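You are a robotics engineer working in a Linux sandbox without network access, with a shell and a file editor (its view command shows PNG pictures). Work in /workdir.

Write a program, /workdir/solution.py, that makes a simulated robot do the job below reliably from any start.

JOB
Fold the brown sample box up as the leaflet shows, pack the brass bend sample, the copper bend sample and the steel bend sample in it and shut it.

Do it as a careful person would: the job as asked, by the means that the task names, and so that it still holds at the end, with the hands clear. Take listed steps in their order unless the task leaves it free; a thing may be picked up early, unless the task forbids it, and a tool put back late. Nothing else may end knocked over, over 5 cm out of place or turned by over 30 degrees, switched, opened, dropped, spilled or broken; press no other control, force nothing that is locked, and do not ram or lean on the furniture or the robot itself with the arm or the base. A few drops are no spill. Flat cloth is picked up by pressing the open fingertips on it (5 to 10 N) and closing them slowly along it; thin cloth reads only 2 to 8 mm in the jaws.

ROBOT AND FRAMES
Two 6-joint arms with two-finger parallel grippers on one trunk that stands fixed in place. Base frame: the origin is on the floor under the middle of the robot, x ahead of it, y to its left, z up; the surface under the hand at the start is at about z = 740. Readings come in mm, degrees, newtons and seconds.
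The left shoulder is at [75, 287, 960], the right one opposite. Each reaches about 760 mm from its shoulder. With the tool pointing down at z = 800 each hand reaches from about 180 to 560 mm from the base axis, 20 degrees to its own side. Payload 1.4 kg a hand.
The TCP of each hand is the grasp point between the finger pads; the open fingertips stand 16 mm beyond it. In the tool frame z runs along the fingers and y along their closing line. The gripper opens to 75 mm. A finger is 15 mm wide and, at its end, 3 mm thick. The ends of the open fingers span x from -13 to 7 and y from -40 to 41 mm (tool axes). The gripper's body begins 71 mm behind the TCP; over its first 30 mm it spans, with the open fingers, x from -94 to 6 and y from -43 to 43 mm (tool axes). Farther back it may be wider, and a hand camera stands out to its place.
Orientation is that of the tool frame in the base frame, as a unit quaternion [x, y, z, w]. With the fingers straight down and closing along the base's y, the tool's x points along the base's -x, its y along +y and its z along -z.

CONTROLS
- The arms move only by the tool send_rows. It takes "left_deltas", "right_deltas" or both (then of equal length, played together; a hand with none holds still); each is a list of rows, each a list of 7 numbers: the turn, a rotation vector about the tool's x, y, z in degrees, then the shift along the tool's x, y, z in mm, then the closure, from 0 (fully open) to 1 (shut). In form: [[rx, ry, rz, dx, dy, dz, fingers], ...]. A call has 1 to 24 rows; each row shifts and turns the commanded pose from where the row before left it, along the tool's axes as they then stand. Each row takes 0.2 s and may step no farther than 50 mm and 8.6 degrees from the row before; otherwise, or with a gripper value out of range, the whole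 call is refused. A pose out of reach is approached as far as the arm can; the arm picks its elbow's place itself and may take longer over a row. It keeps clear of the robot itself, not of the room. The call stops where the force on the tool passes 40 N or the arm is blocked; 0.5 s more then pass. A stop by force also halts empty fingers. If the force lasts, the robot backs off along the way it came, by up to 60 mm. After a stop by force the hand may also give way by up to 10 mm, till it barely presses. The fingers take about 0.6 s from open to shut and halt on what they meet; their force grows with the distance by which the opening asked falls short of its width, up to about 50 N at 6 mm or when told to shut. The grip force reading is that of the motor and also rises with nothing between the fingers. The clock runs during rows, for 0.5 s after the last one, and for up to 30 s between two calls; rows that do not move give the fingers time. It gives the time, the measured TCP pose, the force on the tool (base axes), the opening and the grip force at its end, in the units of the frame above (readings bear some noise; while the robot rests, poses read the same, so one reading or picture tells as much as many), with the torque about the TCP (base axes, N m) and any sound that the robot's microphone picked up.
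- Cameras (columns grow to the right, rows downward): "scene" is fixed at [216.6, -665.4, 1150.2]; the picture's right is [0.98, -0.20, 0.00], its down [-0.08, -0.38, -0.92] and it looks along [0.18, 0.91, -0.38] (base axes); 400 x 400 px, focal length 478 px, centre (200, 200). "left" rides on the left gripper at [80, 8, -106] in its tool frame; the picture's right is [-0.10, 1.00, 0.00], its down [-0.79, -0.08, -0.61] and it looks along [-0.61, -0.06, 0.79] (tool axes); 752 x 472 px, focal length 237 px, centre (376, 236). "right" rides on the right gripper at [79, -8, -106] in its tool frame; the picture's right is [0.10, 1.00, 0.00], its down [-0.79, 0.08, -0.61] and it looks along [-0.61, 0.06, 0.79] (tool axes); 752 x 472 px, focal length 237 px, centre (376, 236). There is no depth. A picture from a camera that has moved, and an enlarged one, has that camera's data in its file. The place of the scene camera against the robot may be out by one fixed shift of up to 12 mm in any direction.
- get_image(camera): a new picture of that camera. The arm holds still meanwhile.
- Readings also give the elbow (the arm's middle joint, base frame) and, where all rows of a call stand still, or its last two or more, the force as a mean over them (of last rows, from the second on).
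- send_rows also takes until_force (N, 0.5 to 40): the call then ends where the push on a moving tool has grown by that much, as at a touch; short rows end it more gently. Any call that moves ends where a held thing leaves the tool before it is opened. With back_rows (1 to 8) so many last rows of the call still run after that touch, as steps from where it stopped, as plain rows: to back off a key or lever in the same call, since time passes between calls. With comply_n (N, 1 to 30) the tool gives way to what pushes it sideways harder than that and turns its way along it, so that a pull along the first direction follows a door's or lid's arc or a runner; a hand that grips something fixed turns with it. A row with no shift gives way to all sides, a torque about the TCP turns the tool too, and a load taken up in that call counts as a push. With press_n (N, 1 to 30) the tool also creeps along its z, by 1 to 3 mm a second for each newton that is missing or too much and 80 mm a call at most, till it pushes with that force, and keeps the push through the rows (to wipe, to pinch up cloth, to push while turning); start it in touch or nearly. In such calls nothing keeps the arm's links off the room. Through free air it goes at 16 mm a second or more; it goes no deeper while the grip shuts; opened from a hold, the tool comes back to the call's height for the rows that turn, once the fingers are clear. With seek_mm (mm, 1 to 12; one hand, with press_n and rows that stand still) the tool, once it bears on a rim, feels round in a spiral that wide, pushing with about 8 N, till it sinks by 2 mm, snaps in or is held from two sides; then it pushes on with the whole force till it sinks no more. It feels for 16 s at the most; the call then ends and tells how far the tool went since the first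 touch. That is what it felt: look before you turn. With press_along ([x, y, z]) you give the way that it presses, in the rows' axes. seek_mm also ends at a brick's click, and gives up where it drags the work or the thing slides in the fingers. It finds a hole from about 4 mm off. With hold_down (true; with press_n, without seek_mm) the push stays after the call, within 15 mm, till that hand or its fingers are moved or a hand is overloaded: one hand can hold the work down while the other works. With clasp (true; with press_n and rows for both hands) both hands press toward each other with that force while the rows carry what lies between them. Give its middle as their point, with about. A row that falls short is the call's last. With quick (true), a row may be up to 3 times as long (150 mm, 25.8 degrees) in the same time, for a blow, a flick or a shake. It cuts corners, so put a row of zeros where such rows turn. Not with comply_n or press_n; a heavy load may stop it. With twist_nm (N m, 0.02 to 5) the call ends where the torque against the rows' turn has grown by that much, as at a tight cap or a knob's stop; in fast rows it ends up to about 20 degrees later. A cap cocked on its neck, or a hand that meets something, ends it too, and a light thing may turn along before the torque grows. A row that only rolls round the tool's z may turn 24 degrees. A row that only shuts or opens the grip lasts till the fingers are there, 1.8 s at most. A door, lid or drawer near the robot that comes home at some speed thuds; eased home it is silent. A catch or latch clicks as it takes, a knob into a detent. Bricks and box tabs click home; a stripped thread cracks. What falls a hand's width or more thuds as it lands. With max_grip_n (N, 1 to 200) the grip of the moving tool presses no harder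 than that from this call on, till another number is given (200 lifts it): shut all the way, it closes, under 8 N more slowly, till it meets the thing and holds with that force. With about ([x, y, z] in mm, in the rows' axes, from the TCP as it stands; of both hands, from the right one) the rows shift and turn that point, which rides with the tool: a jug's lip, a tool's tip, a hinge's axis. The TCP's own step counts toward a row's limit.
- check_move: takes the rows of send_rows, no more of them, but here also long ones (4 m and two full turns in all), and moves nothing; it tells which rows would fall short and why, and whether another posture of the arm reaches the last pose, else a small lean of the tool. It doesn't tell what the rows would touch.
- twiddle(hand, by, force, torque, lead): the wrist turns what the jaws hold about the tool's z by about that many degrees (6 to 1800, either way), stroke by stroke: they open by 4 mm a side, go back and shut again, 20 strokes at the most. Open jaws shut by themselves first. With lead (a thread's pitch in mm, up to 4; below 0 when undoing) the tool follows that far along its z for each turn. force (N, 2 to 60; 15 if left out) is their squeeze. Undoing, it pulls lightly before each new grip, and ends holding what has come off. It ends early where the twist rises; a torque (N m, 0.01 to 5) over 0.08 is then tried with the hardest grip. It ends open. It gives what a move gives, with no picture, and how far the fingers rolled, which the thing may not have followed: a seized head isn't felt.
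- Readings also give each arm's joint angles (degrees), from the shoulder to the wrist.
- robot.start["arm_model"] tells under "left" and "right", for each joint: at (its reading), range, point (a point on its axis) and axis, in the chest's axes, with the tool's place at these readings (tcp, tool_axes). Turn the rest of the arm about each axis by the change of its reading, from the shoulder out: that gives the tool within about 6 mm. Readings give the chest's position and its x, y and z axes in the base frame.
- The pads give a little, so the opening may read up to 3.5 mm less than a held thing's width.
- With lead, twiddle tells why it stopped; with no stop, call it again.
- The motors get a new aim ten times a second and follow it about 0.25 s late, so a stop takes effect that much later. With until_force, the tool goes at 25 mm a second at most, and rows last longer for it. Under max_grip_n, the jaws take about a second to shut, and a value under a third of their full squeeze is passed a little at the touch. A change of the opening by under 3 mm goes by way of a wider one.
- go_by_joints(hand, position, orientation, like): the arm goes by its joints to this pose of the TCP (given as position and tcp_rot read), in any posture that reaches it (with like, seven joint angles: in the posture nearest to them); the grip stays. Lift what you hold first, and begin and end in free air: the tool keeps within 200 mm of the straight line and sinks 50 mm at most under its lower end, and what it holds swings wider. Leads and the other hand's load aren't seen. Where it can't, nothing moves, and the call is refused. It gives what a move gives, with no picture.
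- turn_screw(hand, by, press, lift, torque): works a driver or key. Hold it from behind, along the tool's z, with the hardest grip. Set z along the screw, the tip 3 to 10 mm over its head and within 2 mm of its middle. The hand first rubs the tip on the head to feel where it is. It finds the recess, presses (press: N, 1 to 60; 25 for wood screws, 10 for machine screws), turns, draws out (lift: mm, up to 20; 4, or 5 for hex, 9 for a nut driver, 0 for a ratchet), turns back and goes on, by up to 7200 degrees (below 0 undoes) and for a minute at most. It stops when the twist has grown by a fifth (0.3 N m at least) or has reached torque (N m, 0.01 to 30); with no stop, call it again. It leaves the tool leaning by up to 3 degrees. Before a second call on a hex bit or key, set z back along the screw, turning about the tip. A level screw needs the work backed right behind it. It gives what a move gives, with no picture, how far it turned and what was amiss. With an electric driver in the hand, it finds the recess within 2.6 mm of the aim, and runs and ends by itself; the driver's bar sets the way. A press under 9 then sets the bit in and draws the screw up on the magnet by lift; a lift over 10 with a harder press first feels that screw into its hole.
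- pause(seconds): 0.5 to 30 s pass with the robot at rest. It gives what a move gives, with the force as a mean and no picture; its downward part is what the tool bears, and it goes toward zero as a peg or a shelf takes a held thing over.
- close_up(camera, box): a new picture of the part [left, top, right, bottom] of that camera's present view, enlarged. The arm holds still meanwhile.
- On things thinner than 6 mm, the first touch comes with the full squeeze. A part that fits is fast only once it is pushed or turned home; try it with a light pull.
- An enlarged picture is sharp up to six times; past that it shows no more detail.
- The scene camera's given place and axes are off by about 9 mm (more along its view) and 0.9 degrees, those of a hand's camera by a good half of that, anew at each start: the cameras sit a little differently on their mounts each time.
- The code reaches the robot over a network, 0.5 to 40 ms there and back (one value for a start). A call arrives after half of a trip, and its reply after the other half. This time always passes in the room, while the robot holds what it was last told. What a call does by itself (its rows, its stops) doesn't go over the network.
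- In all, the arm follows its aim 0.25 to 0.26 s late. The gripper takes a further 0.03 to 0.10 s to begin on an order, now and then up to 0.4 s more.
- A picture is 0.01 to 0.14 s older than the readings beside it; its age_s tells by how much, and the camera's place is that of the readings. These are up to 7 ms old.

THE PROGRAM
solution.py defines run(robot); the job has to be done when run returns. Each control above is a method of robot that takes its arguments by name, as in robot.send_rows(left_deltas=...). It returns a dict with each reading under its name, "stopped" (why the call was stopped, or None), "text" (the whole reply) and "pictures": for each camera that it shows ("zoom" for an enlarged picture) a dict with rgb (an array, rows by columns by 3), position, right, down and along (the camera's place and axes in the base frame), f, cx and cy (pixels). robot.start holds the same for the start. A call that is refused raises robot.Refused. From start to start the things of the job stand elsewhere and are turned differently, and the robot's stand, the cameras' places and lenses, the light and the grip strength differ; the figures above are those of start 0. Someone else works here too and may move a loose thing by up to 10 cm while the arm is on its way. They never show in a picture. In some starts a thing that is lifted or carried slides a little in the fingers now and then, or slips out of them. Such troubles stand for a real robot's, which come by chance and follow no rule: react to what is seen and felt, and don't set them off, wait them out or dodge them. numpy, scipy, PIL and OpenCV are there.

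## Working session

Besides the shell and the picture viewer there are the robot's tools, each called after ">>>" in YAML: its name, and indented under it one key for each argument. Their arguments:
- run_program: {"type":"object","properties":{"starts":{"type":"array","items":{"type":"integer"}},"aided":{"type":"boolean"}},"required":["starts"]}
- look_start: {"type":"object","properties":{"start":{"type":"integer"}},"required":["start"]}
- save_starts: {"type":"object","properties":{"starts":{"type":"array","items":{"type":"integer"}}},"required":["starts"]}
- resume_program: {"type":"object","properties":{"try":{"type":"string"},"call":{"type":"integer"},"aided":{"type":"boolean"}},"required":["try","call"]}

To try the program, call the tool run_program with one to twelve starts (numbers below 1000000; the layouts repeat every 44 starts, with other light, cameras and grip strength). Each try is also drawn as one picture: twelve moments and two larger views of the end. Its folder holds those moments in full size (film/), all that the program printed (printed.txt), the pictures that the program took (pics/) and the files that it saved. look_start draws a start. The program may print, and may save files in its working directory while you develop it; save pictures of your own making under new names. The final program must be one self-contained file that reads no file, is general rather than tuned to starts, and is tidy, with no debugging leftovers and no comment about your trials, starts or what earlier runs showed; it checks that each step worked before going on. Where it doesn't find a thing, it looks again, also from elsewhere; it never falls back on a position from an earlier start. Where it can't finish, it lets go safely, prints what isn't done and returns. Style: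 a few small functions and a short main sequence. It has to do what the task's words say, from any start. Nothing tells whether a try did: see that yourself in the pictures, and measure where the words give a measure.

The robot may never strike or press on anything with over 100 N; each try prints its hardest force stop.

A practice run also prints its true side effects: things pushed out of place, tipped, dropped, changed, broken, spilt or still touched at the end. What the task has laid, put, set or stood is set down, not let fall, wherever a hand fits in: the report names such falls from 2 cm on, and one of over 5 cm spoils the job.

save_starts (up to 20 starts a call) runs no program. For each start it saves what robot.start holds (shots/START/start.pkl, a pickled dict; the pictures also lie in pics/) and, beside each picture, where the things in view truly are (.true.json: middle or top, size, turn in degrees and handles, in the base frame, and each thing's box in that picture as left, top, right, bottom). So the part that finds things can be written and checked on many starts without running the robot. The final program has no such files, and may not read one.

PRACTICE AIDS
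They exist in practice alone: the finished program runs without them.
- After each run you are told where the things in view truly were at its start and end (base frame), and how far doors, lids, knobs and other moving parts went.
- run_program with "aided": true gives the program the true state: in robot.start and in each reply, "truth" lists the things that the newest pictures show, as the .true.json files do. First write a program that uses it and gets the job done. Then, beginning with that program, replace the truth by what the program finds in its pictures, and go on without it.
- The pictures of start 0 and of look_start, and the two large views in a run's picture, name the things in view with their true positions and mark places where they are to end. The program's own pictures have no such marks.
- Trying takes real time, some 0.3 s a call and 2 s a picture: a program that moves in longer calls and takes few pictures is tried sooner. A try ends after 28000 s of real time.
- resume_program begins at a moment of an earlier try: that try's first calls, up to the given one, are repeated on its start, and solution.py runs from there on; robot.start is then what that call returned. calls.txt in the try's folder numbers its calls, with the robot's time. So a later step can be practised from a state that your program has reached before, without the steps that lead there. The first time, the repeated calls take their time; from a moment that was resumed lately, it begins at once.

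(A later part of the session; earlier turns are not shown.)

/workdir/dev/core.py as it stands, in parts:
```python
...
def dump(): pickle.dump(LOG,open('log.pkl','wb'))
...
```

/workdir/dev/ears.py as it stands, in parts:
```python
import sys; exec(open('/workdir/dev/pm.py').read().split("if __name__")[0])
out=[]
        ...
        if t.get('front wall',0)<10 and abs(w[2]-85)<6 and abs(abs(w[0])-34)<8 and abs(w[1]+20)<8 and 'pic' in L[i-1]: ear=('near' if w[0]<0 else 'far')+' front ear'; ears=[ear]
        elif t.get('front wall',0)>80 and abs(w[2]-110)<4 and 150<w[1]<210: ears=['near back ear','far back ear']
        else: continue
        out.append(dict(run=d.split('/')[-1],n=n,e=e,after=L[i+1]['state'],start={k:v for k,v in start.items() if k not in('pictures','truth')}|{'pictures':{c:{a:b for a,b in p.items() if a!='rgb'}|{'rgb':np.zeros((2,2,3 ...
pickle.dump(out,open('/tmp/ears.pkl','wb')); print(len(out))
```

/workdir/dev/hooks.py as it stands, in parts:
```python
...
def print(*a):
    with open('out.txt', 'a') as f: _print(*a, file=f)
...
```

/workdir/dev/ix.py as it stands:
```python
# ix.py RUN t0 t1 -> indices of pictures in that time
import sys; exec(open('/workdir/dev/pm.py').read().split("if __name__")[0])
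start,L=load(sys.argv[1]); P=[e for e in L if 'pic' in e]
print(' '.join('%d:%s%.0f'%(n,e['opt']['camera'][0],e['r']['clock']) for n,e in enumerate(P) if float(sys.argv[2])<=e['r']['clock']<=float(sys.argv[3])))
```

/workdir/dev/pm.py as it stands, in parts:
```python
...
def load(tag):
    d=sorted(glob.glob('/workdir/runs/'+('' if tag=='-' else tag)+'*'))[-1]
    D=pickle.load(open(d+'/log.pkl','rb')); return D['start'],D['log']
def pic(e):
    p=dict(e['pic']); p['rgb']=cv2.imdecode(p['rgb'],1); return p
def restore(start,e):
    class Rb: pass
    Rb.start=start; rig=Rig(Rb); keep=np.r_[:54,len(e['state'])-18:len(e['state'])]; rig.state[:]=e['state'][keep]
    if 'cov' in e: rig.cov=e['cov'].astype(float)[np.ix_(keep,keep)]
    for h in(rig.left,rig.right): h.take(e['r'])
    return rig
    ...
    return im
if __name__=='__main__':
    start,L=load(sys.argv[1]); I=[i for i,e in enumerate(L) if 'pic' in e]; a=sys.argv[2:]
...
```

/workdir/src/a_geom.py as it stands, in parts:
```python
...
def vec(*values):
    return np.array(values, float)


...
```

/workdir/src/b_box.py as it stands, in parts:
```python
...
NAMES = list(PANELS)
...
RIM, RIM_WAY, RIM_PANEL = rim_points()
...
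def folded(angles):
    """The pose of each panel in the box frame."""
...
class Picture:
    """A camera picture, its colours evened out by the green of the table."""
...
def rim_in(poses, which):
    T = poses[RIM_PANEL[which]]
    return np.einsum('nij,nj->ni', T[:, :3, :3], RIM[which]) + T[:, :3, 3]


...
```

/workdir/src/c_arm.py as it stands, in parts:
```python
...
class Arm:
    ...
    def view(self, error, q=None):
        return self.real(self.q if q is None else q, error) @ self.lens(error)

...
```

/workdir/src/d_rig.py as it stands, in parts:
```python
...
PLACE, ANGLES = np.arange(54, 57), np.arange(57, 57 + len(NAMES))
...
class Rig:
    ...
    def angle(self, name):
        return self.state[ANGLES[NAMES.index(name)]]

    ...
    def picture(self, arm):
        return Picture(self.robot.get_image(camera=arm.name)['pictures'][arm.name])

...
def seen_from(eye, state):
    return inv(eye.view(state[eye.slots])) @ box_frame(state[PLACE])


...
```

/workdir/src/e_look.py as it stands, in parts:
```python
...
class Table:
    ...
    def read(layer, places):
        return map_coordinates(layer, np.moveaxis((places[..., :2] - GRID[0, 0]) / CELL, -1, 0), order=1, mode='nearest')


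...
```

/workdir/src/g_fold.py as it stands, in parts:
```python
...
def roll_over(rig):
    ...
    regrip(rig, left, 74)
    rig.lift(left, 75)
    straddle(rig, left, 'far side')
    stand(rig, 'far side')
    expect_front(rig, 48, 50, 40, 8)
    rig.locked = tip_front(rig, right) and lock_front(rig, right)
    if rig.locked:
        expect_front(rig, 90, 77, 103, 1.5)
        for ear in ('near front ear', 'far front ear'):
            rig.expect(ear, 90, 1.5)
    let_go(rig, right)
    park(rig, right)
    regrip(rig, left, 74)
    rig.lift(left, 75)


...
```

```bash
cd /workdir && cat > dev/ears2.py <<'EOF'
import sys; exec(open('/workdir/dev/pm.py').read().split("if __name__")[0])
def ear_shows(rig, eye, picture, name):
    k, angles = NAMES.index(name), rig.state[ANGLES]
    which = np.nonzero((RIM_PANEL == k) & (abs(RIM[:, 1]) > 97))[0]
    shade, best = np.log(picture.rgb.sum(2)), []
    for angles[k] in range(46, 112, 2):
        poses = seen_from(eye, rig.state) @ folded(angles)
        hull = cv2.convexHull(picture.pixels(rim_in(poses, np.nonzero(RIM_PANEL == k)[0])).astype(np.float32))[:, 0]
        pixels = picture.pixels(rim_in(poses, which))
        way = picture.pixels(rim_in(poses, which) + RIM_WAY[which] @ poses[k, :3, :3].T) - pixels
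        normals = way[:, ::-1] * (1, -1) / np.linalg.norm(way, axis=1)[:, None]
        normals *= np.sign(((pixels - hull.mean(0)) * normals).sum(1))[:, None]
        for shift in SH:
            inner, outer = pixels + shift - 3 * normals, pixels + shift + 3 * normals
            on = picture.read(picture.card.view(np.uint8), inner)
            best.append((np.mean(on * np.clip((picture.read(shade, outer, 1) - picture.read(shade, inner, 1)) / 0.2, -1, 1)), angles[k]))
    return max(best)
SH=[vec(x,y) for x in(-3,0,3) for y in(-3,0,3)]
D=pickle.load(open('/tmp/ears.pkl','rb')); R=[]
for d in D:
    e=dict(d['e']); e['state']=d['after']; P=Picture(pic(e))
    import copy
    st=copy.deepcopy(d['start'])
    rig=restore(st,e)
    for ear in d['ears']:
        s,a=ear_shows(rig,rig.left,P,ear); R.append((d['run'],d['n'],ear,e['true'].get(ear,-99),s,a,rig.angle(ear),d['w'].round()))
pickle.dump(R,open('/tmp/earsR.pkl','wb'))
for ear in ('near front ear','far front ear','near back ear','far back ear'):
    for lab,f in(('open',lambda t:t<30),('mid',lambda t:30<=t<60),('in',lambda t:t>=60)):
        X=sorted([r for r in R if r[2]==ear and f(r[3])],key=lambda r:r[4])
        if X: print(ear,lab,len(X),np.round(np.percentile([r[4] for r in X],[0,5,25,50,75,95,100]),2), [(r[0][:3]+r[0][9:],r[1],round(r[3]),round(r[4],2),r[5]) for r in (X[-3:] if lab=='open' else X[:4])])
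EOF
time python3 dev/ears2.py
```

```text
near front ear open 37 [0.   0.18 0.22 0.28 0.32 0.37 0.41] [('0773', 50, -1, np.float32(0.37), np.float64(108.0)), ('0753', 45, -1, np.float32(0.37), np.float64(108.0)), ('07518', 56, -1, np.float32(0.41), np.float64(46.0))]
near front ear mid 2 [0.8  0.81 0.85 0.9  0.95 0.99 1.  ] [('07718', 73, 54, np.float32(0.8), np.float64(70.0)), ('07718', 64, 55, np.float32(1.0), np.float64(58.0))]
near front ear in 43 [0.   0.88 1.   1.   1.   1.   1.  ] [('07618', 65, 82, np.float32(0.0), np.float64(110.0)), ('07718', 98, 90, np.float32(0.78), np.float64(82.0)), ('07718', 94, 89, np.float32(0.87), np.float64(84.0)), ('07616', 61, 82, np.float32(0.98), np.float64(80.0))]
far front ear open 35 [0.25 0.28 0.33 0.37 0.44 0.51 0.52] [('07720', 44, -1, np.float32(0.5), np.float64(104.0)), ('0751', 40, -1, np.float32(0.51), np.float64(104.0)), ('0761', 44, -1, np.float32(0.52), np.float64(106.0))]
far front ear in 40 [0.94 0.98 0.99 1.   1.   1.   1.  ] [('07710', 61, 89, np.float32(0.94), np.float64(88.0)), ('0758', 44, 84, np.float32(0.98), np.float64(82.0)), ('07710', 53, 82, np.float32(0.98), np.float64(82.0)), ('07616', 54, 84, np.float32(0.99), np.float64(82.0))]
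near back ear open 26 [0.18 0.18 0.2  0.23 0.25 0.3  0.31] [('07721', 77, -1, np.float32(0.29), np.float64(84.0)), ('07615', 62, 1, np.float32(0.3), np.float64(84.0)), ('0766', 62, 0, np.float32(0.31), np.float64(76.0))]
near back ear in 200 [0.78 0.82 0.9  0.96 0.99 1.   1.  ] [('0772', 68, 91, np.float32(0.78), np.float64(84.0)), ('07713', 68, 91, np.float32(0.78), np.float64(84.0)), ('07721', 88, 101, np.float32(0.79), np.float64(94.0)), ('07713', 84, 91, np.float32(0.8), np.float64(96.0))]
far back ear open 94 [0.05 0.12 0.16 0.18 0.2  0.25 0.39] [('0763', 67, -1, np.float32(0.28), np.float64(50.0)), ('0753', 75, -1, np.float32(0.28), np.float64(48.0)), ('07721', 87, 20, np.float32(0.39), np.float64(110.0))]
far back ear in 132 [0.29 0.55 0.93 0.96 1.   1.   1.  ] [('0773', 84, 103, np.float32(0.29), np.float64(54.0)), ('07716', 89, 103, np.float32(0.49), np.float64(104.0)), ('0773', 67, 96, np.float32(0.5), np.float64(104.0)), ('07714', 83, 103, np.float32(0.52), np.float64(110.0))]
real	0m33.333s
user	0m32.843s
sys	0m0.216s
```

```bash
cd /workdir && python3 - <<'EOF'
import pickle,numpy as np,collections
R=pickle.load(open('/tmp/earsR.pkl','rb'))
G=collections.defaultdict(list)
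for r in R:
    if 'back' in r[2] and r[3]>60: G[r[2],tuple(np.round(r[7][:2]/5)*5)].append(r[4])
for k,v in G.items(): print(k,len(v),np.round(np.percentile(v,[0,10,50]),2))
EOF
sed -n '/CKPT raise_sides/,$p' runs/077_start3/out.txt | grep -v "ear l" | cut -c1-200 | tail -62; grep -n -B8 "at 224" runs/077_start3/out.txt | cut -c1-200; sed -n '1262,1290p' solution.py
```

```text
('near back ear', (np.float64(0.0), np.float64(200.0))) 56 [0.87 0.89 0.97]
('far back ear', (np.float64(-0.0), np.float64(200.0))) 17 [0.89 0.94 0.96]
('near back ear', (np.float64(0.0), np.float64(175.0))) 88 [0.85 0.9  0.96]
('far back ear', (np.float64(0.0), np.float64(175.0))) 63 [0.86 0.94 0.96]
('near back ear', (np.float64(-35.0), np.float64(190.0))) 28 [0.95 0.96 0.99]
('far back ear', (np.float64(-35.0), np.float64(190.0))) 26 [0.29 0.51 0.57]
('near back ear', (np.float64(30.0), np.float64(160.0))) 28 [0.78 0.8  0.83]
('far back ear', (np.float64(30.0), np.float64(160.0))) 26 [0.99 1.   1.  ]
390 ear r -67,-37,37 F1,3,-0 g0/2 NFE=158
406 sees ear 84 l -41,-23,81 F3,-1,0 g74/0 NS=73 NFE=81
CKPT fold_front_ears 463
431 felt r -1,-205,-0 F4,2,-5 g74/0 
435 front r 0,-201,1 F2,1,-0 g75/0 
437 under r -1,-181,3 F2,1,-2 g75/0 
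439 up r 2,-155,62 F0,2,2 g75/0 FW=22 WT=14 IW=20 BW=2
440 up r 2,-101,96 F4,4,1 g75/1 FW=63 BW=0
454 up r -29,-88,76 F2,4,-1 g54/0 NFE=87 FFE=87 FW=83 WT=9 IW=13
457 stood l -52,63,1 F2,1,-17 g34/4 NS=92 NFE=90
458 over r -31,-69,70 F1,6,-7 g54/1 FFE=97 FW=91 WT=22 IW=26
460 over r -30,-65,62 F2,5,-10 g54/2 FS=75 FFE=105 WT=40
461 over r -31,-63,57 F2,6,-14 g54/2 FS=79 FFE=111 WT=53
477 stood l 51,63,1 F-3,0,-12 g28/7 NS=87 FS=92 NFE=94 FFE=90 WT=73 IW=28
479 flat r -37,-63,25 F-1,-2,-7 g49/3 NFE=89 FW=88 WT=78 IW=73
482 down r -35,-73,24 F3,4,1 g10/10 FW=90 WT=70 IW=109
483 shut r -35,-73,26 F4,5,-0 g8/56 IW=112 BW=2
486 rock 1500 r -37,-77,18 F1,4,-13 g13/55 NS=89 WT=77 IW=103
488 back r -31,-75,20 F-1,-2,1 g10/13 WT=75 IW=105 BW=0
491 rock 2100 r -36,-77,19 F2,2,-13 g13/55 WT=79 IW=101
!! 493.0 heard: click, click
493 back r -31,-75,19 F-3,-4,2 g10/12 
507 rolled 88 93 89 l 2,20,106 F-3,2,0 g74/0 
CKPT roll_front 578
531 tow [396. 150.   1.] > [393.  40.   0.] = [392.  42.   0.]
fold_back_ears: the far back ear does not stay in
   at 613 fold_back_ears:1627 [399.  39.  -2.] FBE=101
fold_back_ears: the far back ear does not stay in
   at 713 fold_back_ears:1627 [405.  40.  -4.] FBE=103
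749 tow [405.  41.  -4.] > [393.  40.   0.] = [394.  42.   0.]
CKPT fold_back_ears 898
834 take copper h2 g27
863 take copper h-1 g26
903 take brass h-1 g32
940 take steel h-3 g36
966 take steel h-1 g36
CKPT pack_samples 1121
1002 far wing 0 g67/15N:1 g56/0N:6 -> 6 (seen 4) [405  34  -3]
1020 far wing 6 g66/13N:6 g57/0N:56 -> 24 (seen 26) [406  35  -4]
1051 tow [406.  35.  -4.] > [393.  35.   0.] = [396.  36.  -0.]
1066 far wing 24 g63/12N:25 g44/1N:68 g36/11N:61 -> 35 (seen 37) [392  31   3]
1086 far wing 35 g61/5N:44 g34/0N:110 g27/0N:116 -> 64 (seen 65) [392  31   3]
!! 1119.7 stopped in row 2 (left hand): the force on the tool passed its limit at 40 N (the readings are from after the 
crease_lid: stopped in row 2 (left hand): the force on the tool passed its limit at 40 N (the readings are from after the stop); the commanded pose is now the measured one
   at 1120 crease_lid:1644>bend:1302>curl:1287 [392.  31.   3.] NS=74 FS=73 FFE=84 FBE=103 WT=43 IW=60 FWg=85
  look left (36, 105) [ 6.5 -1.7 -0. ] [385.5  32.1   4.4]
  look left (50, 72) [17.5 25.2 -0. ] [377.    4.4   4.8]
  look left (74, 19) [-0.   0.9  0. ] [388.5  30.8   4.8]
  look left (75, 20) [0.1 1.7 0. ] [387.5  30.    4.5]
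  look left (76, 19) [-0.  1. -0.] [386.9  31.    4.8]
1146 far wing 80 g56/6N:89 g40/0N:134 g41/0N:130 g27/0N:154 g19/0N:172 -> 94 (seen 94) [387  31   5]
  look right (80, 67) [ 5.2 -1.3  0. ] [383.2  31.7   4.2]
  look right (106, 39) [ 5.4 20.7 -0.2] [381.5  10.1   5.7]
crease_lid: the front wall is not in the hand
   at 1185 crease_lid:1644>bend:1297>arrange:1060>tow:1921>tow:1018>grip_front:1004 [381.  10.   6.] NS=92 FS=92 NFE=139 WT=34 IW=70 FWg=94
  look left (79, 63) [-4.4  4.  -0. ] [385.9   6.4   4.8]
  look left (79, 63) [-4.5  4.2 -0. ] [386.    6.1   4.8]
  look right (105, 36) [-12.  -12.9  -0.1] [393.8  20.5   5.8]
  look right (106, 37) [-13.  -13.5  -0.1] [394.9  21.4   5.8]
crease_lid: the front wall is not in the hand
   at 1209 crease_lid:1644>bend:1297>arrange:1060>tow:1921>tow:1018>grip_front:1004 [394.  21.   6.] NS=81 FS=81 NFE=113 FFE=115 FW=67 WT=61 IW=47
GAVE UP 
5-104 inner wall 0 g66/15N:0 g59/6N:24 -> 6 (seen 5) [400 146   1]
6-121 inner wall 6 g66/5N:6 g59/3N:31 -> 9 (seen 10) [400 146   1]
7-143 far side 0 g67/15N:1 g61/0N:8 -> 8 (seen 5) [403 148   1]
8-160 far side 8 g67/14N:8 g62/4N:45 -> 17 (seen 15) [405 147   1]
9-194 half l 94,32,32 F-9,-1,-1 g75/0 FS=63 WT=4 IW=9
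10-198 over l 48,29,29 F-6,-1,-7 g75/0 FS=137 FFE=-4 FBE=-4
11-!! 224.2 stopped in row 3 (left hand): the force on the tool passed its limit at 40 N (the readings are from after the 
12-raise_sides: stopped in row 3 (left hand): the force on the tool passed its limit at 40 N (the readings are from after the stop); the commanded pose is now the measured one
13:   at 224 raise_sides:1362>bend:1302>curl:1266 [399. 144.   6.] FS=73 FFE=-1 FBE=-1
    rig.land(arm, goal, (0, 0, -22))
    rig.press(arm, outward * (2.5 * outward[0] - 1.5) + (0, 0, -22), rows=2, hold=0)
    note('pinch', rig, arm, name, 'land')
    touch = inset + edge - 2.5
    rig.play({arm: [step(level, gap, 6) for gap in np.linspace(75, touch, 4)[1:]]}, max_grip_n=13)
    note('pinch', rig, arm, name, 'shut')
    way = []
    for roll in np.linspace(level, steepest, 7)[1:]:
        rise = min(width * sin(start) + inset * sin(roll), width)
        way.append((roll, math.sqrt(width ** 2 - rise ** 2) + inset * cos(roll) - 1))
    rig.play({arm: [step(*place, 7) for place in way]}, max_grip_n=12)
    note('pinch', rig, arm, name, '')
    if most > 90 and steepest + math.degrees(math.asin(rise / width)) > 68:
        rig.play({arm: [step(steepest, gap, 4) for gap in np.linspace(arm.gap, inset * cos(steepest), 9)[1:]]}, 1, max_grip_n=13)
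        note('pinch', rig, arm, name, '')
    way = [(steepest, arm.gap)]
    if start > 42 and most > 120:
        radius = inset * sin(steepest) + 1.5
        for angle in np.linspace(90 + steepest, most, 9)[1:]:
            across, up = inset + radius * cos(angle) + 1.5 * sin(angle), radius * sin(angle) - 1.5 * cos(angle) - 1.5
            way.append((math.degrees(math.atan2(up, across)), math.hypot(across, up) - 2.5))
        for part in (way[1:5], way[5:]):
            rig.play({arm: [step(*place, 2) for place in part]}, 1, max_grip_n=17)
            note('pinch', rig, arm, name, '')
    back = way[::-2] + [(steepest, gap) for gap in np.linspace(way[0][1], 75, 4)[1:]]
    rig.play({arm: [step(*place, -6) for place in back]})
    rig.lift(arm, 65)
    look_at_flap(rig, arm, name, (0, start + 10, 100 if most > 90 else 40))
    note('pinch', rig, arm, name, 'end')
```

```bash
cd /workdir && cat dev/lp.py | head -20; python3 dev/ix.py 077_start3 990 1130; python3 - <<'EOF'
import pickle,numpy as np
np.set_printoptions(precision=0,suppress=True,linewidth=200)
L=pickle.load(open('/workdir/runs/077_start3/log.pkl','rb'))['log']
for e in L:
    c=e['r']['clock']
    if 1086<=c<=1122 and e['kind']=='send_rows':
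        t=e['true']; r=e['r']; print(e['call'],'%.1f'%c,np.array(r['left_position']),np.array(r['left_ft_force']),'g%.0f/%.0f'%(r['left_finger_gap'],r['left_gripper_force']),np.array(r['left_joint angles']),[round(t.get(k,0)) for k in('far wing','inner wall','wall top','far side')],e['arms']['left']['push'])
EOF
```

```text
# lp.py RUN call0 call1 panels... : per call, tips, forces, true/estimated angles
import sys; A=sys.argv[1:]; exec(open('/workdir/dev/pm.py').read().split("if __name__")[0])
start,L=load(A[0]); n=-1; f=lambda v:','.join('%.0f'%x for x in v)
key={''.join(w[0] for w in k.split()).upper()+('g' if 'wing' in k else ''):k for k in NAMES}
for e in L:
    n+='pic' in e
    if not int(A[1])<=e['call']<=int(A[2]): continue
    rig=restore(start,e); s=''
    for a in (rig.left,rig.right):
        if a.name[0] in A[3]: s+=' %s %s F%s g%.0f'%(a.name[0],f(at(inv(rig.box)@a.pose,e['arms'][a.name]['point'])),f(-np.array(e['r'][a.name+'_ft_force'])@rig.box[:3,:3]),a.gap)
    print(e['call'],'pic%d'%n if 'pic' in e else '%.0f'%e['r']['clock'],s,*['%s %.0f/%.0f'%(k,e['true'].get(key[k],np.nan),rig.angle(key[k])) for k in A[4:]],f(rig.state[PLACE]),'|',f([*e['tbox']['centre'][:2],e['tbox']['yaw']]))
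97:l993 98:l1011 99:l1029 100:r1035 101:r1051 102:l1057 103:l1077 104:l1098 105:l1100 106:l1130
1256 1087.0 [457. 264. 755.] [-0. -1. 22.] g61/5 [ 10.  47.   0.  92.  43.  88. -73.] [44, 106, 43, 74] [  1.   0. -22.]
1258 1088.8 [427. 263. 758.] [ 2.  0. 16.] g34/0 [ 16.  28.   0. 137. -14.  98. -71.] [110, 106, 43, 74] [  1.   0. -22.]
1260 1091.7 [427. 263. 757.] [ 2.  1. 13.] g27/0 [ 16.  29.   0. 138. -16.  98. -70.] [116, 106, 43, 74] [  1.   0. -22.]
1262 1093.1 [449. 265. 770.] [-0.  1. 15.] g74/0 [ 15.  29.   0. 132. -11.  99. -71.] [64, 106, 43, 74] [  1.   0. -22.]
1264 1094.4 [454. 264. 774.] [-1. -0. -1.] g74/0 [ 15.  28.   0. 132. -11.  99. -71.] [64, 106, 43, 74] [0. 0. 0.]
1266 1096.0 [456. 263. 838.] [-0.  0. -1.] g75/0 [ 15.  17.   0. 128.   4.  99. -71.] [64, 106, 43, 74] [0. 0. 0.]
1268 1097.9 [484. 247. 836.] [-6. -0.  0.] g75/0 [ 12.  44.   0.  76.  61.  89. -71.] [64, 106, 43, 74] [0. 0. 0.]
1271 1099.9 [414. 244. 837.] [ 3. -1. -1.] g75/0 [ 15.  30.   0. 100.  51.  89. -68.] [64, 106, 43, 74] [0. 0. 0.]
1274 1101.2 [448. 264. 826.] [-4.  0. -0.] g75/0 [ 11.  37.   0.  91.  54.  88. -72.] [64, 60, 43, 74] [0. 0. 0.]
1276 1102.9 [448. 265. 764.] [ 0. -1.  1.] g75/0 [ 11.  44.   0.  95.  43.  88. -73.] [64, 60, 43, 74] [0. 0. 0.]
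1278 1103.8 [447. 264. 765.] [-3. -0.  0.] g75/0 [ 11.  44.   0.  95.  43.  89. -74.] [64, 60, 43, 74] [0. 0. 0.]
1280 1104.8 [447. 264. 765.] [-4.  0.  1.] g75/0 [ 11.  44.   0.  95.  43.  89. -74.] [64, 60, 43, 74] [0. 0. 0.]
1282 1106.3 [451. 263. 757.] [ 0. -0.  5.] g75/0 [ 11.  45.   0.  95.  41.  89. -73.] [64, 60, 43, 74] [0. 0. 0.]
1284 1108.0 [450. 263. 755.] [ 0. -1. 19.] g75/1 [ 11.  45.   0.  96.  41.  88. -73.] [64, 60, 43, 74] [  0.   0. -22.]
1286 1108.9 [451. 263. 756.] [ 0. -0. 18.] g75/0 [ 11.  45.   0.  96.  41.  88. -73.] [64, 60, 43, 74] [  1.   0. -22.]
1288 1110.2 [445. 262. 755.] [ 0. -2. 20.] g60/2 [ 11.  44.   0.  97.  40.  88. -73.] [65, 60, 43, 74] [  1.   0. -22.]
1290 1112.0 [415. 263. 759.] [ 3.  2. 11.] g33/0 [ 16.  27.   0. 140. -15.  98. -71.] [130, 60, 43, 74] [  1.   0. -22.]
1292 1115.2 [421. 262. 761.] [ 4.  1. 11.] g38/0 [ 16.  27.   0. 139. -15.  99. -70.] [118, 60, 43, 74] [  1.   0. -22.]
1294 1117.2 [418. 263. 757.] [ 0. -0. 16.] g24/0 [ 16.  28.   0. 136.  -8.  98. -70.] [142, 60, 43, 74] [  1.   0. -22.]
1296 1119.0 [430. 262. 766.] [-8. -2. 28.] g18/17 [ 13.  40.   0. 101.  40.  91. -72.] [137, 60, 43, 74] [  1.   0. -22.]
1298 1119.7 [442. 258. 758.] [2. 1. 0.] g33/0 [ 12.  42.   0. 101.  37.  90. -73.] [85, 60, 43, 73] [  1.   0. -22.]
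1300 1121.0 [436. 260. 759.] [-1. -0.  0.] g47/0 [ 12.  42.   0. 101.  38.  90. -73.] [80, 60, 43, 73] [0. 0. 0.]
```

```bash
cd /workdir && python3 - <<'EOF'
import pickle,numpy as np
np.set_printoptions(precision=0,suppress=True,linewidth=200)
L=pickle.load(open('/workdir/runs/077_start3/log.pkl','rb'))['log']
last=None
for e in L:
    c=e['r']['clock']; t=e['true']; r=e['r']
    v=[round(t.get(k,0)) for k in('front wall','wall top','inner wall','near side','far side')]
    if 480<=c<=1090 and (v!=last or 1030<c<1053): print(e['call'],e['kind'],'%.1f'%c,v,np.array(r['right_position']),np.array(r['right_ft_force']),'g%.0f/%.0f'%(r['right_finger_gap'],r['right_gripper_force']),r.get('heard'))
    last=v
EOF
python3 dev/pm.py 077_start3 "99,100,101,102" 2
```

```text
551 send_rows 482.0 [90, 70, 109, 88, 92] [360.  80. 786.] [-2. -4. -1.] g10/10 None
553 send_rows 483.4 [90, 69, 112, 88, 92] [360.  80. 787.] [-4. -5.  0.] g8/56 None
555 send_rows 486.0 [90, 77, 103, 89, 92] [358.  78. 779.] [-1. -4. 13.] g13/55 None
557 send_rows 488.2 [90, 75, 105, 89, 92] [364.  78. 782.] [ 1.  2. -1.] g10/13 None
559 send_rows 490.8 [90, 79, 101, 89, 92] [358.  78. 780.] [-2. -2. 13.] g13/55 None
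565 send_rows 495.9 [90, 78, 101, 89, 92] [366.  82. 789.] [ 2.  5. -1.] g30/0 None
593 send_rows 522.0 [90, 78, 102, 89, 92] [379.  77. 787.] [-0. -1.  2.] g9/35 None
599 send_rows 528.0 [90, 77, 102, 89, 92] [375. -35. 786.] [ 3.  3. -1.] g30/0 None
617 send_rows 539.5 [90, 77, 103, 89, 92] [374. -32. 786.] [-1. -2.  1.] g9/37 None
624 send_rows 547.2 [90, 77, 103, 89, 91] [373. -32. 784.] [-2. -1.  8.] g9/37 None
644 send_rows 568.5 [90, 77, 104, 89, 89] [374. -33. 785.] [-1. -1.  6.] g9/37 None
670 send_rows 595.7 [90, 77, 104, 89, 88] [376. -32. 784.] [-1. -0.  6.] g9/37 None
676 send_rows 600.9 [90, 77, 104, 89, 89] [376. -32. 784.] [-0. -0.  7.] g9/37 None
683 send_rows 609.3 [90, 77, 104, 89, 88] [376. -33. 784.] [-0.  0.  6.] g9/37 None
689 send_rows 614.1 [90, 76, 103, 89, 88] [372. -37. 780.] [ 1.  1. -1.] g23/0 None
717 send_rows 640.3 [90, 76, 104, 89, 88] [380. -32. 787.] [-0. -1.  2.] g9/28 None
719 send_rows 641.8 [90, 76, 104, 89, 89] [379. -32. 786.] [-1. -2.  8.] g9/28 None
728 send_rows 654.1 [90, 76, 104, 88, 89] [378. -32. 786.] [-2. -2. 10.] g9/28 None
744 send_rows 669.1 [90, 76, 104, 89, 89] [380. -31. 785.] [-2. -2.  9.] g9/28 None
757 send_rows 682.3 [90, 76, 104, 89, 88] [381. -31. 785.] [-1. -2.  7.] g9/28 None
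768 send_rows 691.3 [90, 76, 104, 89, 89] [381. -31. 786.] [-2. -2.  9.] g9/28 None
770 send_rows 696.0 [90, 76, 104, 89, 88] [381. -31. 786.] [-1. -1.  7.] g9/29 None
789 send_rows 713.9 [90, 75, 104, 89, 88] [379. -34. 780.] [-0. -0. -0.] g23/0 None
817 send_rows 740.3 [90, 75, 105, 89, 88] [382. -31. 787.] [-3. -2.  0.] g9/27 None
827 send_rows 746.3 [90, 75, 104, 89, 88] [374. -34. 786.] [ 0. -0.  1.] g30/0 None
845 send_rows 757.7 [90, 75, 105, 89, 88] [376. -32. 786.] [-0. -0.  0.] g9/29 None
857 send_rows 767.6 [90, 75, 105, 89, 89] [375. -33. 785.] [-0.  1.  1.] g9/29 None
859 send_rows 772.4 [90, 75, 106, 89, 88] [377. -35. 785.] [ 1. -0.  0.] g9/30 None
896 send_rows 809.7 [90, 74, 105, 89, 88] [379. -37. 786.] [-0. -1. -0.] g30/0 None
985 send_rows 878.8 [90, 74, 105, 88, 88] [425.  45. 770.] [-0.  0. -1.] g38/0 None
1182 send_rows 1032.8 [90, 74, 105, 88, 88] [ 305. -337.  952.] [2. 0. 1.] g75/0 None
1184 send_rows 1035.4 [90, 74, 105, 88, 88] [ 368. -101.  860.] [ 0. -0.  2.] g75/0 None
1185 get_image 1035.4 [90, 74, 105, 88, 88] [ 368. -101.  860.] [ 0. -0.  2.] g75/0 None
1187 send_rows 1036.7 [90, 74, 105, 88, 88] [378. -32. 839.] [-3. -2.  0.] g48/0 None
1189 send_rows 1038.4 [90, 74, 105, 88, 88] [381. -33. 787.] [1. 0. 1.] g35/0 None
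1191 send_rows 1039.4 [90, 74, 105, 88, 88] [383. -35. 787.] [-1. -0.  1.] g35/0 None
1193 send_rows 1040.3 [90, 74, 105, 88, 88] [382. -36. 787.] [ 2.  2. -1.] g35/0 None
1195 send_rows 1042.8 [90, 74, 106, 88, 88] [381. -38. 786.] [2. 2. 0.] g9/37 None
1197 send_rows 1044.0 [90, 74, 107, 88, 88] [377. -37. 787.] [2. 3. 0.] g9/37 None
1199 send_rows 1044.9 [90, 73, 107, 88, 88] [376. -38. 787.] [3. 3. 1.] g9/37 None
1201 send_rows 1046.2 [90, 73, 107, 88, 88] [376. -38. 787.] [ 3.  3. -1.] g9/37 None
1203 send_rows 1047.8 [90, 70, 109, 88, 88] [375. -40. 786.] [ 2.  1. -1.] g30/0 None
1205 send_rows 1049.1 [90, 70, 109, 88, 88] [376. -40. 839.] [ 0.  0. -2.] g30/0 None
1207 send_rows 1050.6 [90, 70, 109, 88, 88] [ 366. -107.  857.] [ 2.  2. -1.] g75/0 None
1208 get_image 1050.6 [90, 70, 109, 88, 88] [ 366. -107.  857.] [ 2.  2. -1.] g75/0 None
1223 send_rows 1063.0 [90, 70, 106, 88, 88] [ 304. -337.  951.] [-1.  0. -1.] g75/0 None
1225 send_rows 1064.8 [90, 44, 106, 75, 74] [ 304. -338.  951.] [-1. -0. -2.] g75/0 None
1227 send_rows 1065.7 [90, 43, 106, 75, 74] [ 305. -338.  951.] [ 0.  1. -1.] g75/0 None
```

View /tmp/m.png

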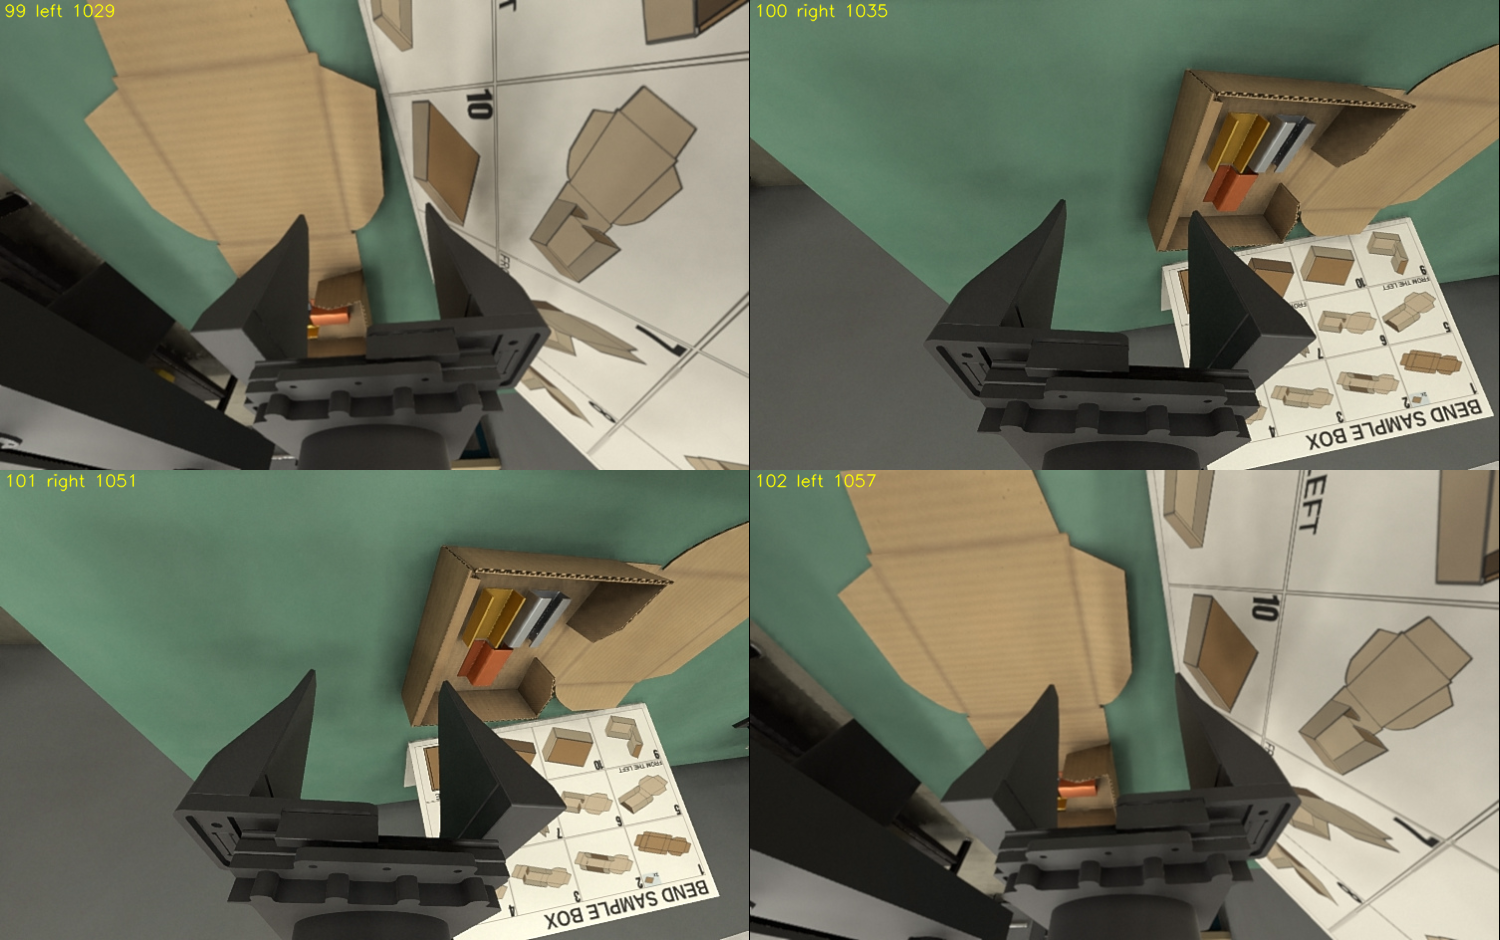

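```bash
cd /workdir && cat > /tmp/wt.py <<'EOF'
import pickle,numpy as np,glob
for d in sorted(glob.glob('/workdir/runs/07[5-7]_*')):
    L=pickle.load(open(d+'/log.pkl','rb'))['log']
    lock=[i for i,e in enumerate(L) if 'click' in str(e['r'].get('heard')) and e['kind']=='send_rows']
    if not lock: continue
    s=[];was=False;last=None
    for e in L[lock[0]:]:
        r=e['r']; t=e['true']; g=6<r['right_finger_gap']<14 and r['right_gripper_force']>15
        p=e['arms']['right']['push']
        pat=r['right_finger_gap']<2 and p[2]<-10
        st='G' if g else 'P' if pat else ''
        if st!=was: s.append('%s%.0f'%((st+'(') if st else '',t['wall top'])+('' if st else ')'))
        was=st
    print(d[-12:],' '.join(s),'end %.0f'%L[-1]['true']['wall top'])
EOF
python3 /tmp/wt.py
```

```text
s/075_start0 G(86 79) G(79 79) G(79 79) G(79 78) G(78 78) P(78 79) end 79
s/075_start3 G(80 65) G(68 78) G(64 60) G(65 80) G(78 76) G(76 75) G(76 74) G(74 73) G(73 60) end 56
s/075_start4 80) G(62 58) G(6 42) G(57 64) G(58 48) end 28
s/075_start5 G(82 80) G(80 80) G(80 80) end 80
s/075_start6 G(80 64) G(56 55) G(-9 17) P(24 17) end 11
s/075_start8 G(81 78) G(79 79) G(79 78) end 78
s/076_start1 G(86 86) G(85 84) G(84 84) G(84 83) P(84 84) end 84
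/076_start11 G(81 81) G(81 80) G(80 80) G(80 80) G(80 79) G(79 79) P(79 79) end 79
/076_start15 G(87 87) G(86 86) G(86 85) G(86 85) P(85 85) end 85
/076_start16 G(85 85) end 84
s/076_start3 G(80 80) G(81 81) G(81 81) G(81 80) G(80 80) end 80
s/076_start4 G(83 83) G(83 83) G(83 82) G(82 82) P(82 82) end 82
s/076_start5 G(84 84) G(83 83) G(83 83) G(83 82) P(82 82) end 82
s/076_start6 G(89 89) G(88 87) G(87 86) G(86 85) G(85 84) P(85 85) end 85
s/076_start8 G(81 81) G(80 80) G(81 80) G(81 80) P(80 81) end 81
s/076_start9 G(82 82) G(82 82) G(82 82) end 82
/077_start10 G(80 80) G(80 80) G(80 80) G(80 80) G(80 79) G(80 79) G(79 79) P(79 79) end 79
/077_start12 G(82 82) G(82 82) G(82 82) G(82 82) G(82 82) G(82 end 82
/077_start13 G(80 80) G(80 80) G(80 80) G(80 80) G(80 79) G(79 end 79
/077_start14 G(80 80) G(80 80) G(81 80) G(80 80) G(80 79) G(80 end 80
/077_start16 G(80 80) G(79 78) G(78 77) G(77 76) G(76 end 76
/077_start19 G(81 81) G(81 81) G(81 81) G(81 80) G(81 end 81
s/077_start2 G(81 81) G(80 80) G(80 79) G(79 79) G(79 end 79
/077_start20 G(80 80) G(81 80) G(81 80) G(81 80) P(80 80) end 80
/077_start21 G(87 87) G(87 86) G(86 86) G(86 end 86
s/077_start3 79) G(78 77) G(77 76) G(76 75) G(75 75) G(75 74) G(74 70) end 61
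s/077_start9 G(81 81) G(81 80) G(81 80) G(80 80) G(80 end 80
```

```bash
cd /workdir && python3 - <<'EOF'
import pickle,numpy as np
np.set_printoptions(precision=0,suppress=True,linewidth=200)
for s,a,b,h in(('3',212,225,'left'),('10',1238,1251,'left'),('21',640,655,'right')):
  print(s)
  L=pickle.load(open(f'/workdir/runs/077_start{s}/log.pkl','rb'))['log']
  for e in L:
    c=e['r']['clock']
    if a<=c<=b and e['kind']=='send_rows':
        t=e['true']; r=e['r']; print(e['call'],'%.1f'%c,np.array(r[h+'_position']),np.array(r[h+'_ft_force']),'g%.0f/%.0f'%(r[h+'_finger_gap'],r[h+'_gripper_force']),np.array(r[h+'_joint angles']),e['arms'][h]['push'],e['arms'][h]['ordered'][:3,3],r['stopped'])
EOF
grep -h -B3 "at 654" runs/077_start21/out.txt | cut -c1-250; grep -n "654\.\|653\." runs/077_start21/calls.txt | cut -c1-300
```

```text
3
246 212.6 [436. 132. 834.] [ 4. -2. -0.] g75/0 [ 28.  44.   0.  78.  60.  88. -52.] [-0. -0.  0.] [506. 134. 832.] None
249 215.0 [257. 111. 839.] [ 2. -2. -1.] g75/0 [ 48.  18.   0. 118.  46.  88. -33.] [-0. -0.  0.] [438. 128. 845.] None
252 216.3 [298. 136. 830.] [-2.  2.  0.] g75/0 [ 40.  21.   0. 116.  44.  89. -40.] [-0. -0.  0.] [256. 106. 842.] None
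254 218.0 [301. 134. 767.] [ 0. -1.  2.] g75/0 [ 40.  30.   0. 120.  30.  89. -41.] [-0. -0.  0.] [309. 132. 830.] None
256 218.9 [301. 135. 766.] [-1. -0.  2.] g75/0 [ 40.  30.   0. 120.  30.  89. -41.] [-0. -0.  0.] [301. 138. 760.] None
258 220.5 [302. 135. 757.] [-0. -1.  6.] g75/0 [ 40.  31.   0. 121.  28.  89. -41.] [-0. -0.  0.] [301. 139. 760.] None
260 222.2 [300. 134. 756.] [-1. -1. 18.] g75/0 [ 40.  31.   0. 121.  28.  89. -41.] [  0.   0. -22.] [301. 139. 746.] None
262 223.1 [301. 134. 756.] [-3. -1. 16.] g75/0 [ 40.  31.   0. 121.  28.  89. -41.] [  4.   0. -22.] [266. 141. 733.] None
264 224.2 [304. 134. 757.] [-3. -1.  6.] g66/6 [ 39.  31.   0. 120.  28.  89. -42.] [  4.   0. -22.] [294. 134. 733.] stopped in row 3 (left hand): the force on the tool passed its limit at 40 N (the readings are from after the stop); the commanded pose is now the measured one
10
1392 1238.2 [498. 257. 831.] [-0.  0. -1.] g75/0 [ 14.  26.   0. 115.  12.  98. -81.] [0. 0. 0.] [496. 256. 770.] None
1394 1240.1 [523. 234. 848.] [0. 0. 1.] g75/0 [ 14.  57.   0.  52.  76.  92. -80.] [0. 0. 0.] [498. 255. 843.] None
1397 1241.4 [497. 256. 826.] [ 4. -1. -1.] g75/0 [ 12.  56.   0.  59.  75.  92. -81.] [0. 0. 0.] [515. 235. 836.] None
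1399 1243.2 [501. 257. 769.] [-1.  0.  1.] g75/0 [ 12.  59.   0.  66.  64.  92. -82.] [0. 0. 0.] [507. 256. 841.] None
1401 1244.1 [498. 258. 762.] [-4.  1.  1.] g75/0 [ 12.  60.   0.  65.  64.  92. -82.] [0. 0. 0.] [499. 257. 757.] None
1403 1245.0 [504. 258. 766.] [ 0. -1. -1.] g75/0 [ 12.  60.   0.  64.  64.  92. -82.] [0. 0. 0.] [499. 261. 756.] None
1405 1246.6 [506. 257. 758.] [ 1. -0.  6.] g75/0 [ 12.  61.   0.  65.  62.  92. -82.] [0. 0. 0.] [510. 259. 777.] None
1407 1248.3 [506. 256. 758.] [ 0. -0. 20.] g75/0 [ 12.  61.   0.  65.  62.  92. -82.] [  0.   0. -22.] [499. 261. 740.] None
1409 1249.3 [507. 256. 757.] [-5.  0. 20.] g75/0 [ 12.  61.   0.  65.  62.  92. -82.] [  1.  -0. -22.] [508. 243. 702.] None
1411 1250.2 [506. 256. 758.] [-2. -0.  2.] g69/0 [ 12.  61.   0.  65.  62.  92. -82.] [  1.  -0. -22.] [516. 242. 703.] stopped in row 2 (left hand): the force on the tool passed its limit at 40 N (the readings are from after the stop); the commanded pose is now the measured one
21
737 641.2 [370.  81. 791.] [0. 0. 0.] g35/0 [ 52.  49.   0.  78.  37. 105.  52.] [0. 0. 0.] [373.  77. 834.] None
739 642.1 [371.  79. 788.] [-3. -3.  1.] g35/0 [ 52.  50.   0.  78.  37. 105.  52.] [0. 0. 0.] [370.  76. 778.] None
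741 643.0 [371.  79. 789.] [-3. -4.  0.] g35/0 [ 52.  50.   0.  77.  39. 105.  52.] [0. 0. 0.] [371.  77. 779.] None
743 645.6 [371.  79. 788.] [-2. -2.  2.] g9/33 [ 52.  50.   0.  76.  39. 105.  52.] [0. 0. 0.] [372.  77. 781.] None
745 648.7 [374. -30. 787.] [3. 4. 2.] g9/32 [ 42.  34.   0. 106.  22. 102.  41.] [0. 0. 0.] [372.  77. 781.] None
747 649.7 [374. -32. 787.] [ 1.  2. -1.] g9/33 [ 41.  34.   0. 106.  22. 102.  41.] [0. 0. 0.] [376. -34. 790.] None
749 650.6 [374. -33. 786.] [-0.  1.  4.] g9/32 [ 41.  34.   0. 106.  22. 102.  41.] [0. 0. 0.] [378. -39. 790.] None
751 651.9 [374. -33. 786.] [0. 1. 6.] g9/33 [ 41.  34.   0. 106.  22. 102.  41.] [0. 0. 0.] [368. -47. 773.] None
753 653.3 [374. -32. 786.] [ 0.  0. -0.] g30/0 [ 41.  34.   0. 106.  22. 102.  41.] [0. 0. 0.] [368. -47. 773.] None
CKPT roll_front 728
!! 653.3 right hand out of reach, approached as far as the arm can: row 1 (row 1: the arm can't take that pose from thi
fold_back_ears: a pose is out of reach
   at 654 fold_back_ears:1613>arrange:1060>tow:1921>tow:1023>let_go:1009>set_opening:923 [393.  40.   0.] 
753:753 653.3 s send_rows
754:754 654.0 s go_by_joints
755:755 654.0 s check_move
```

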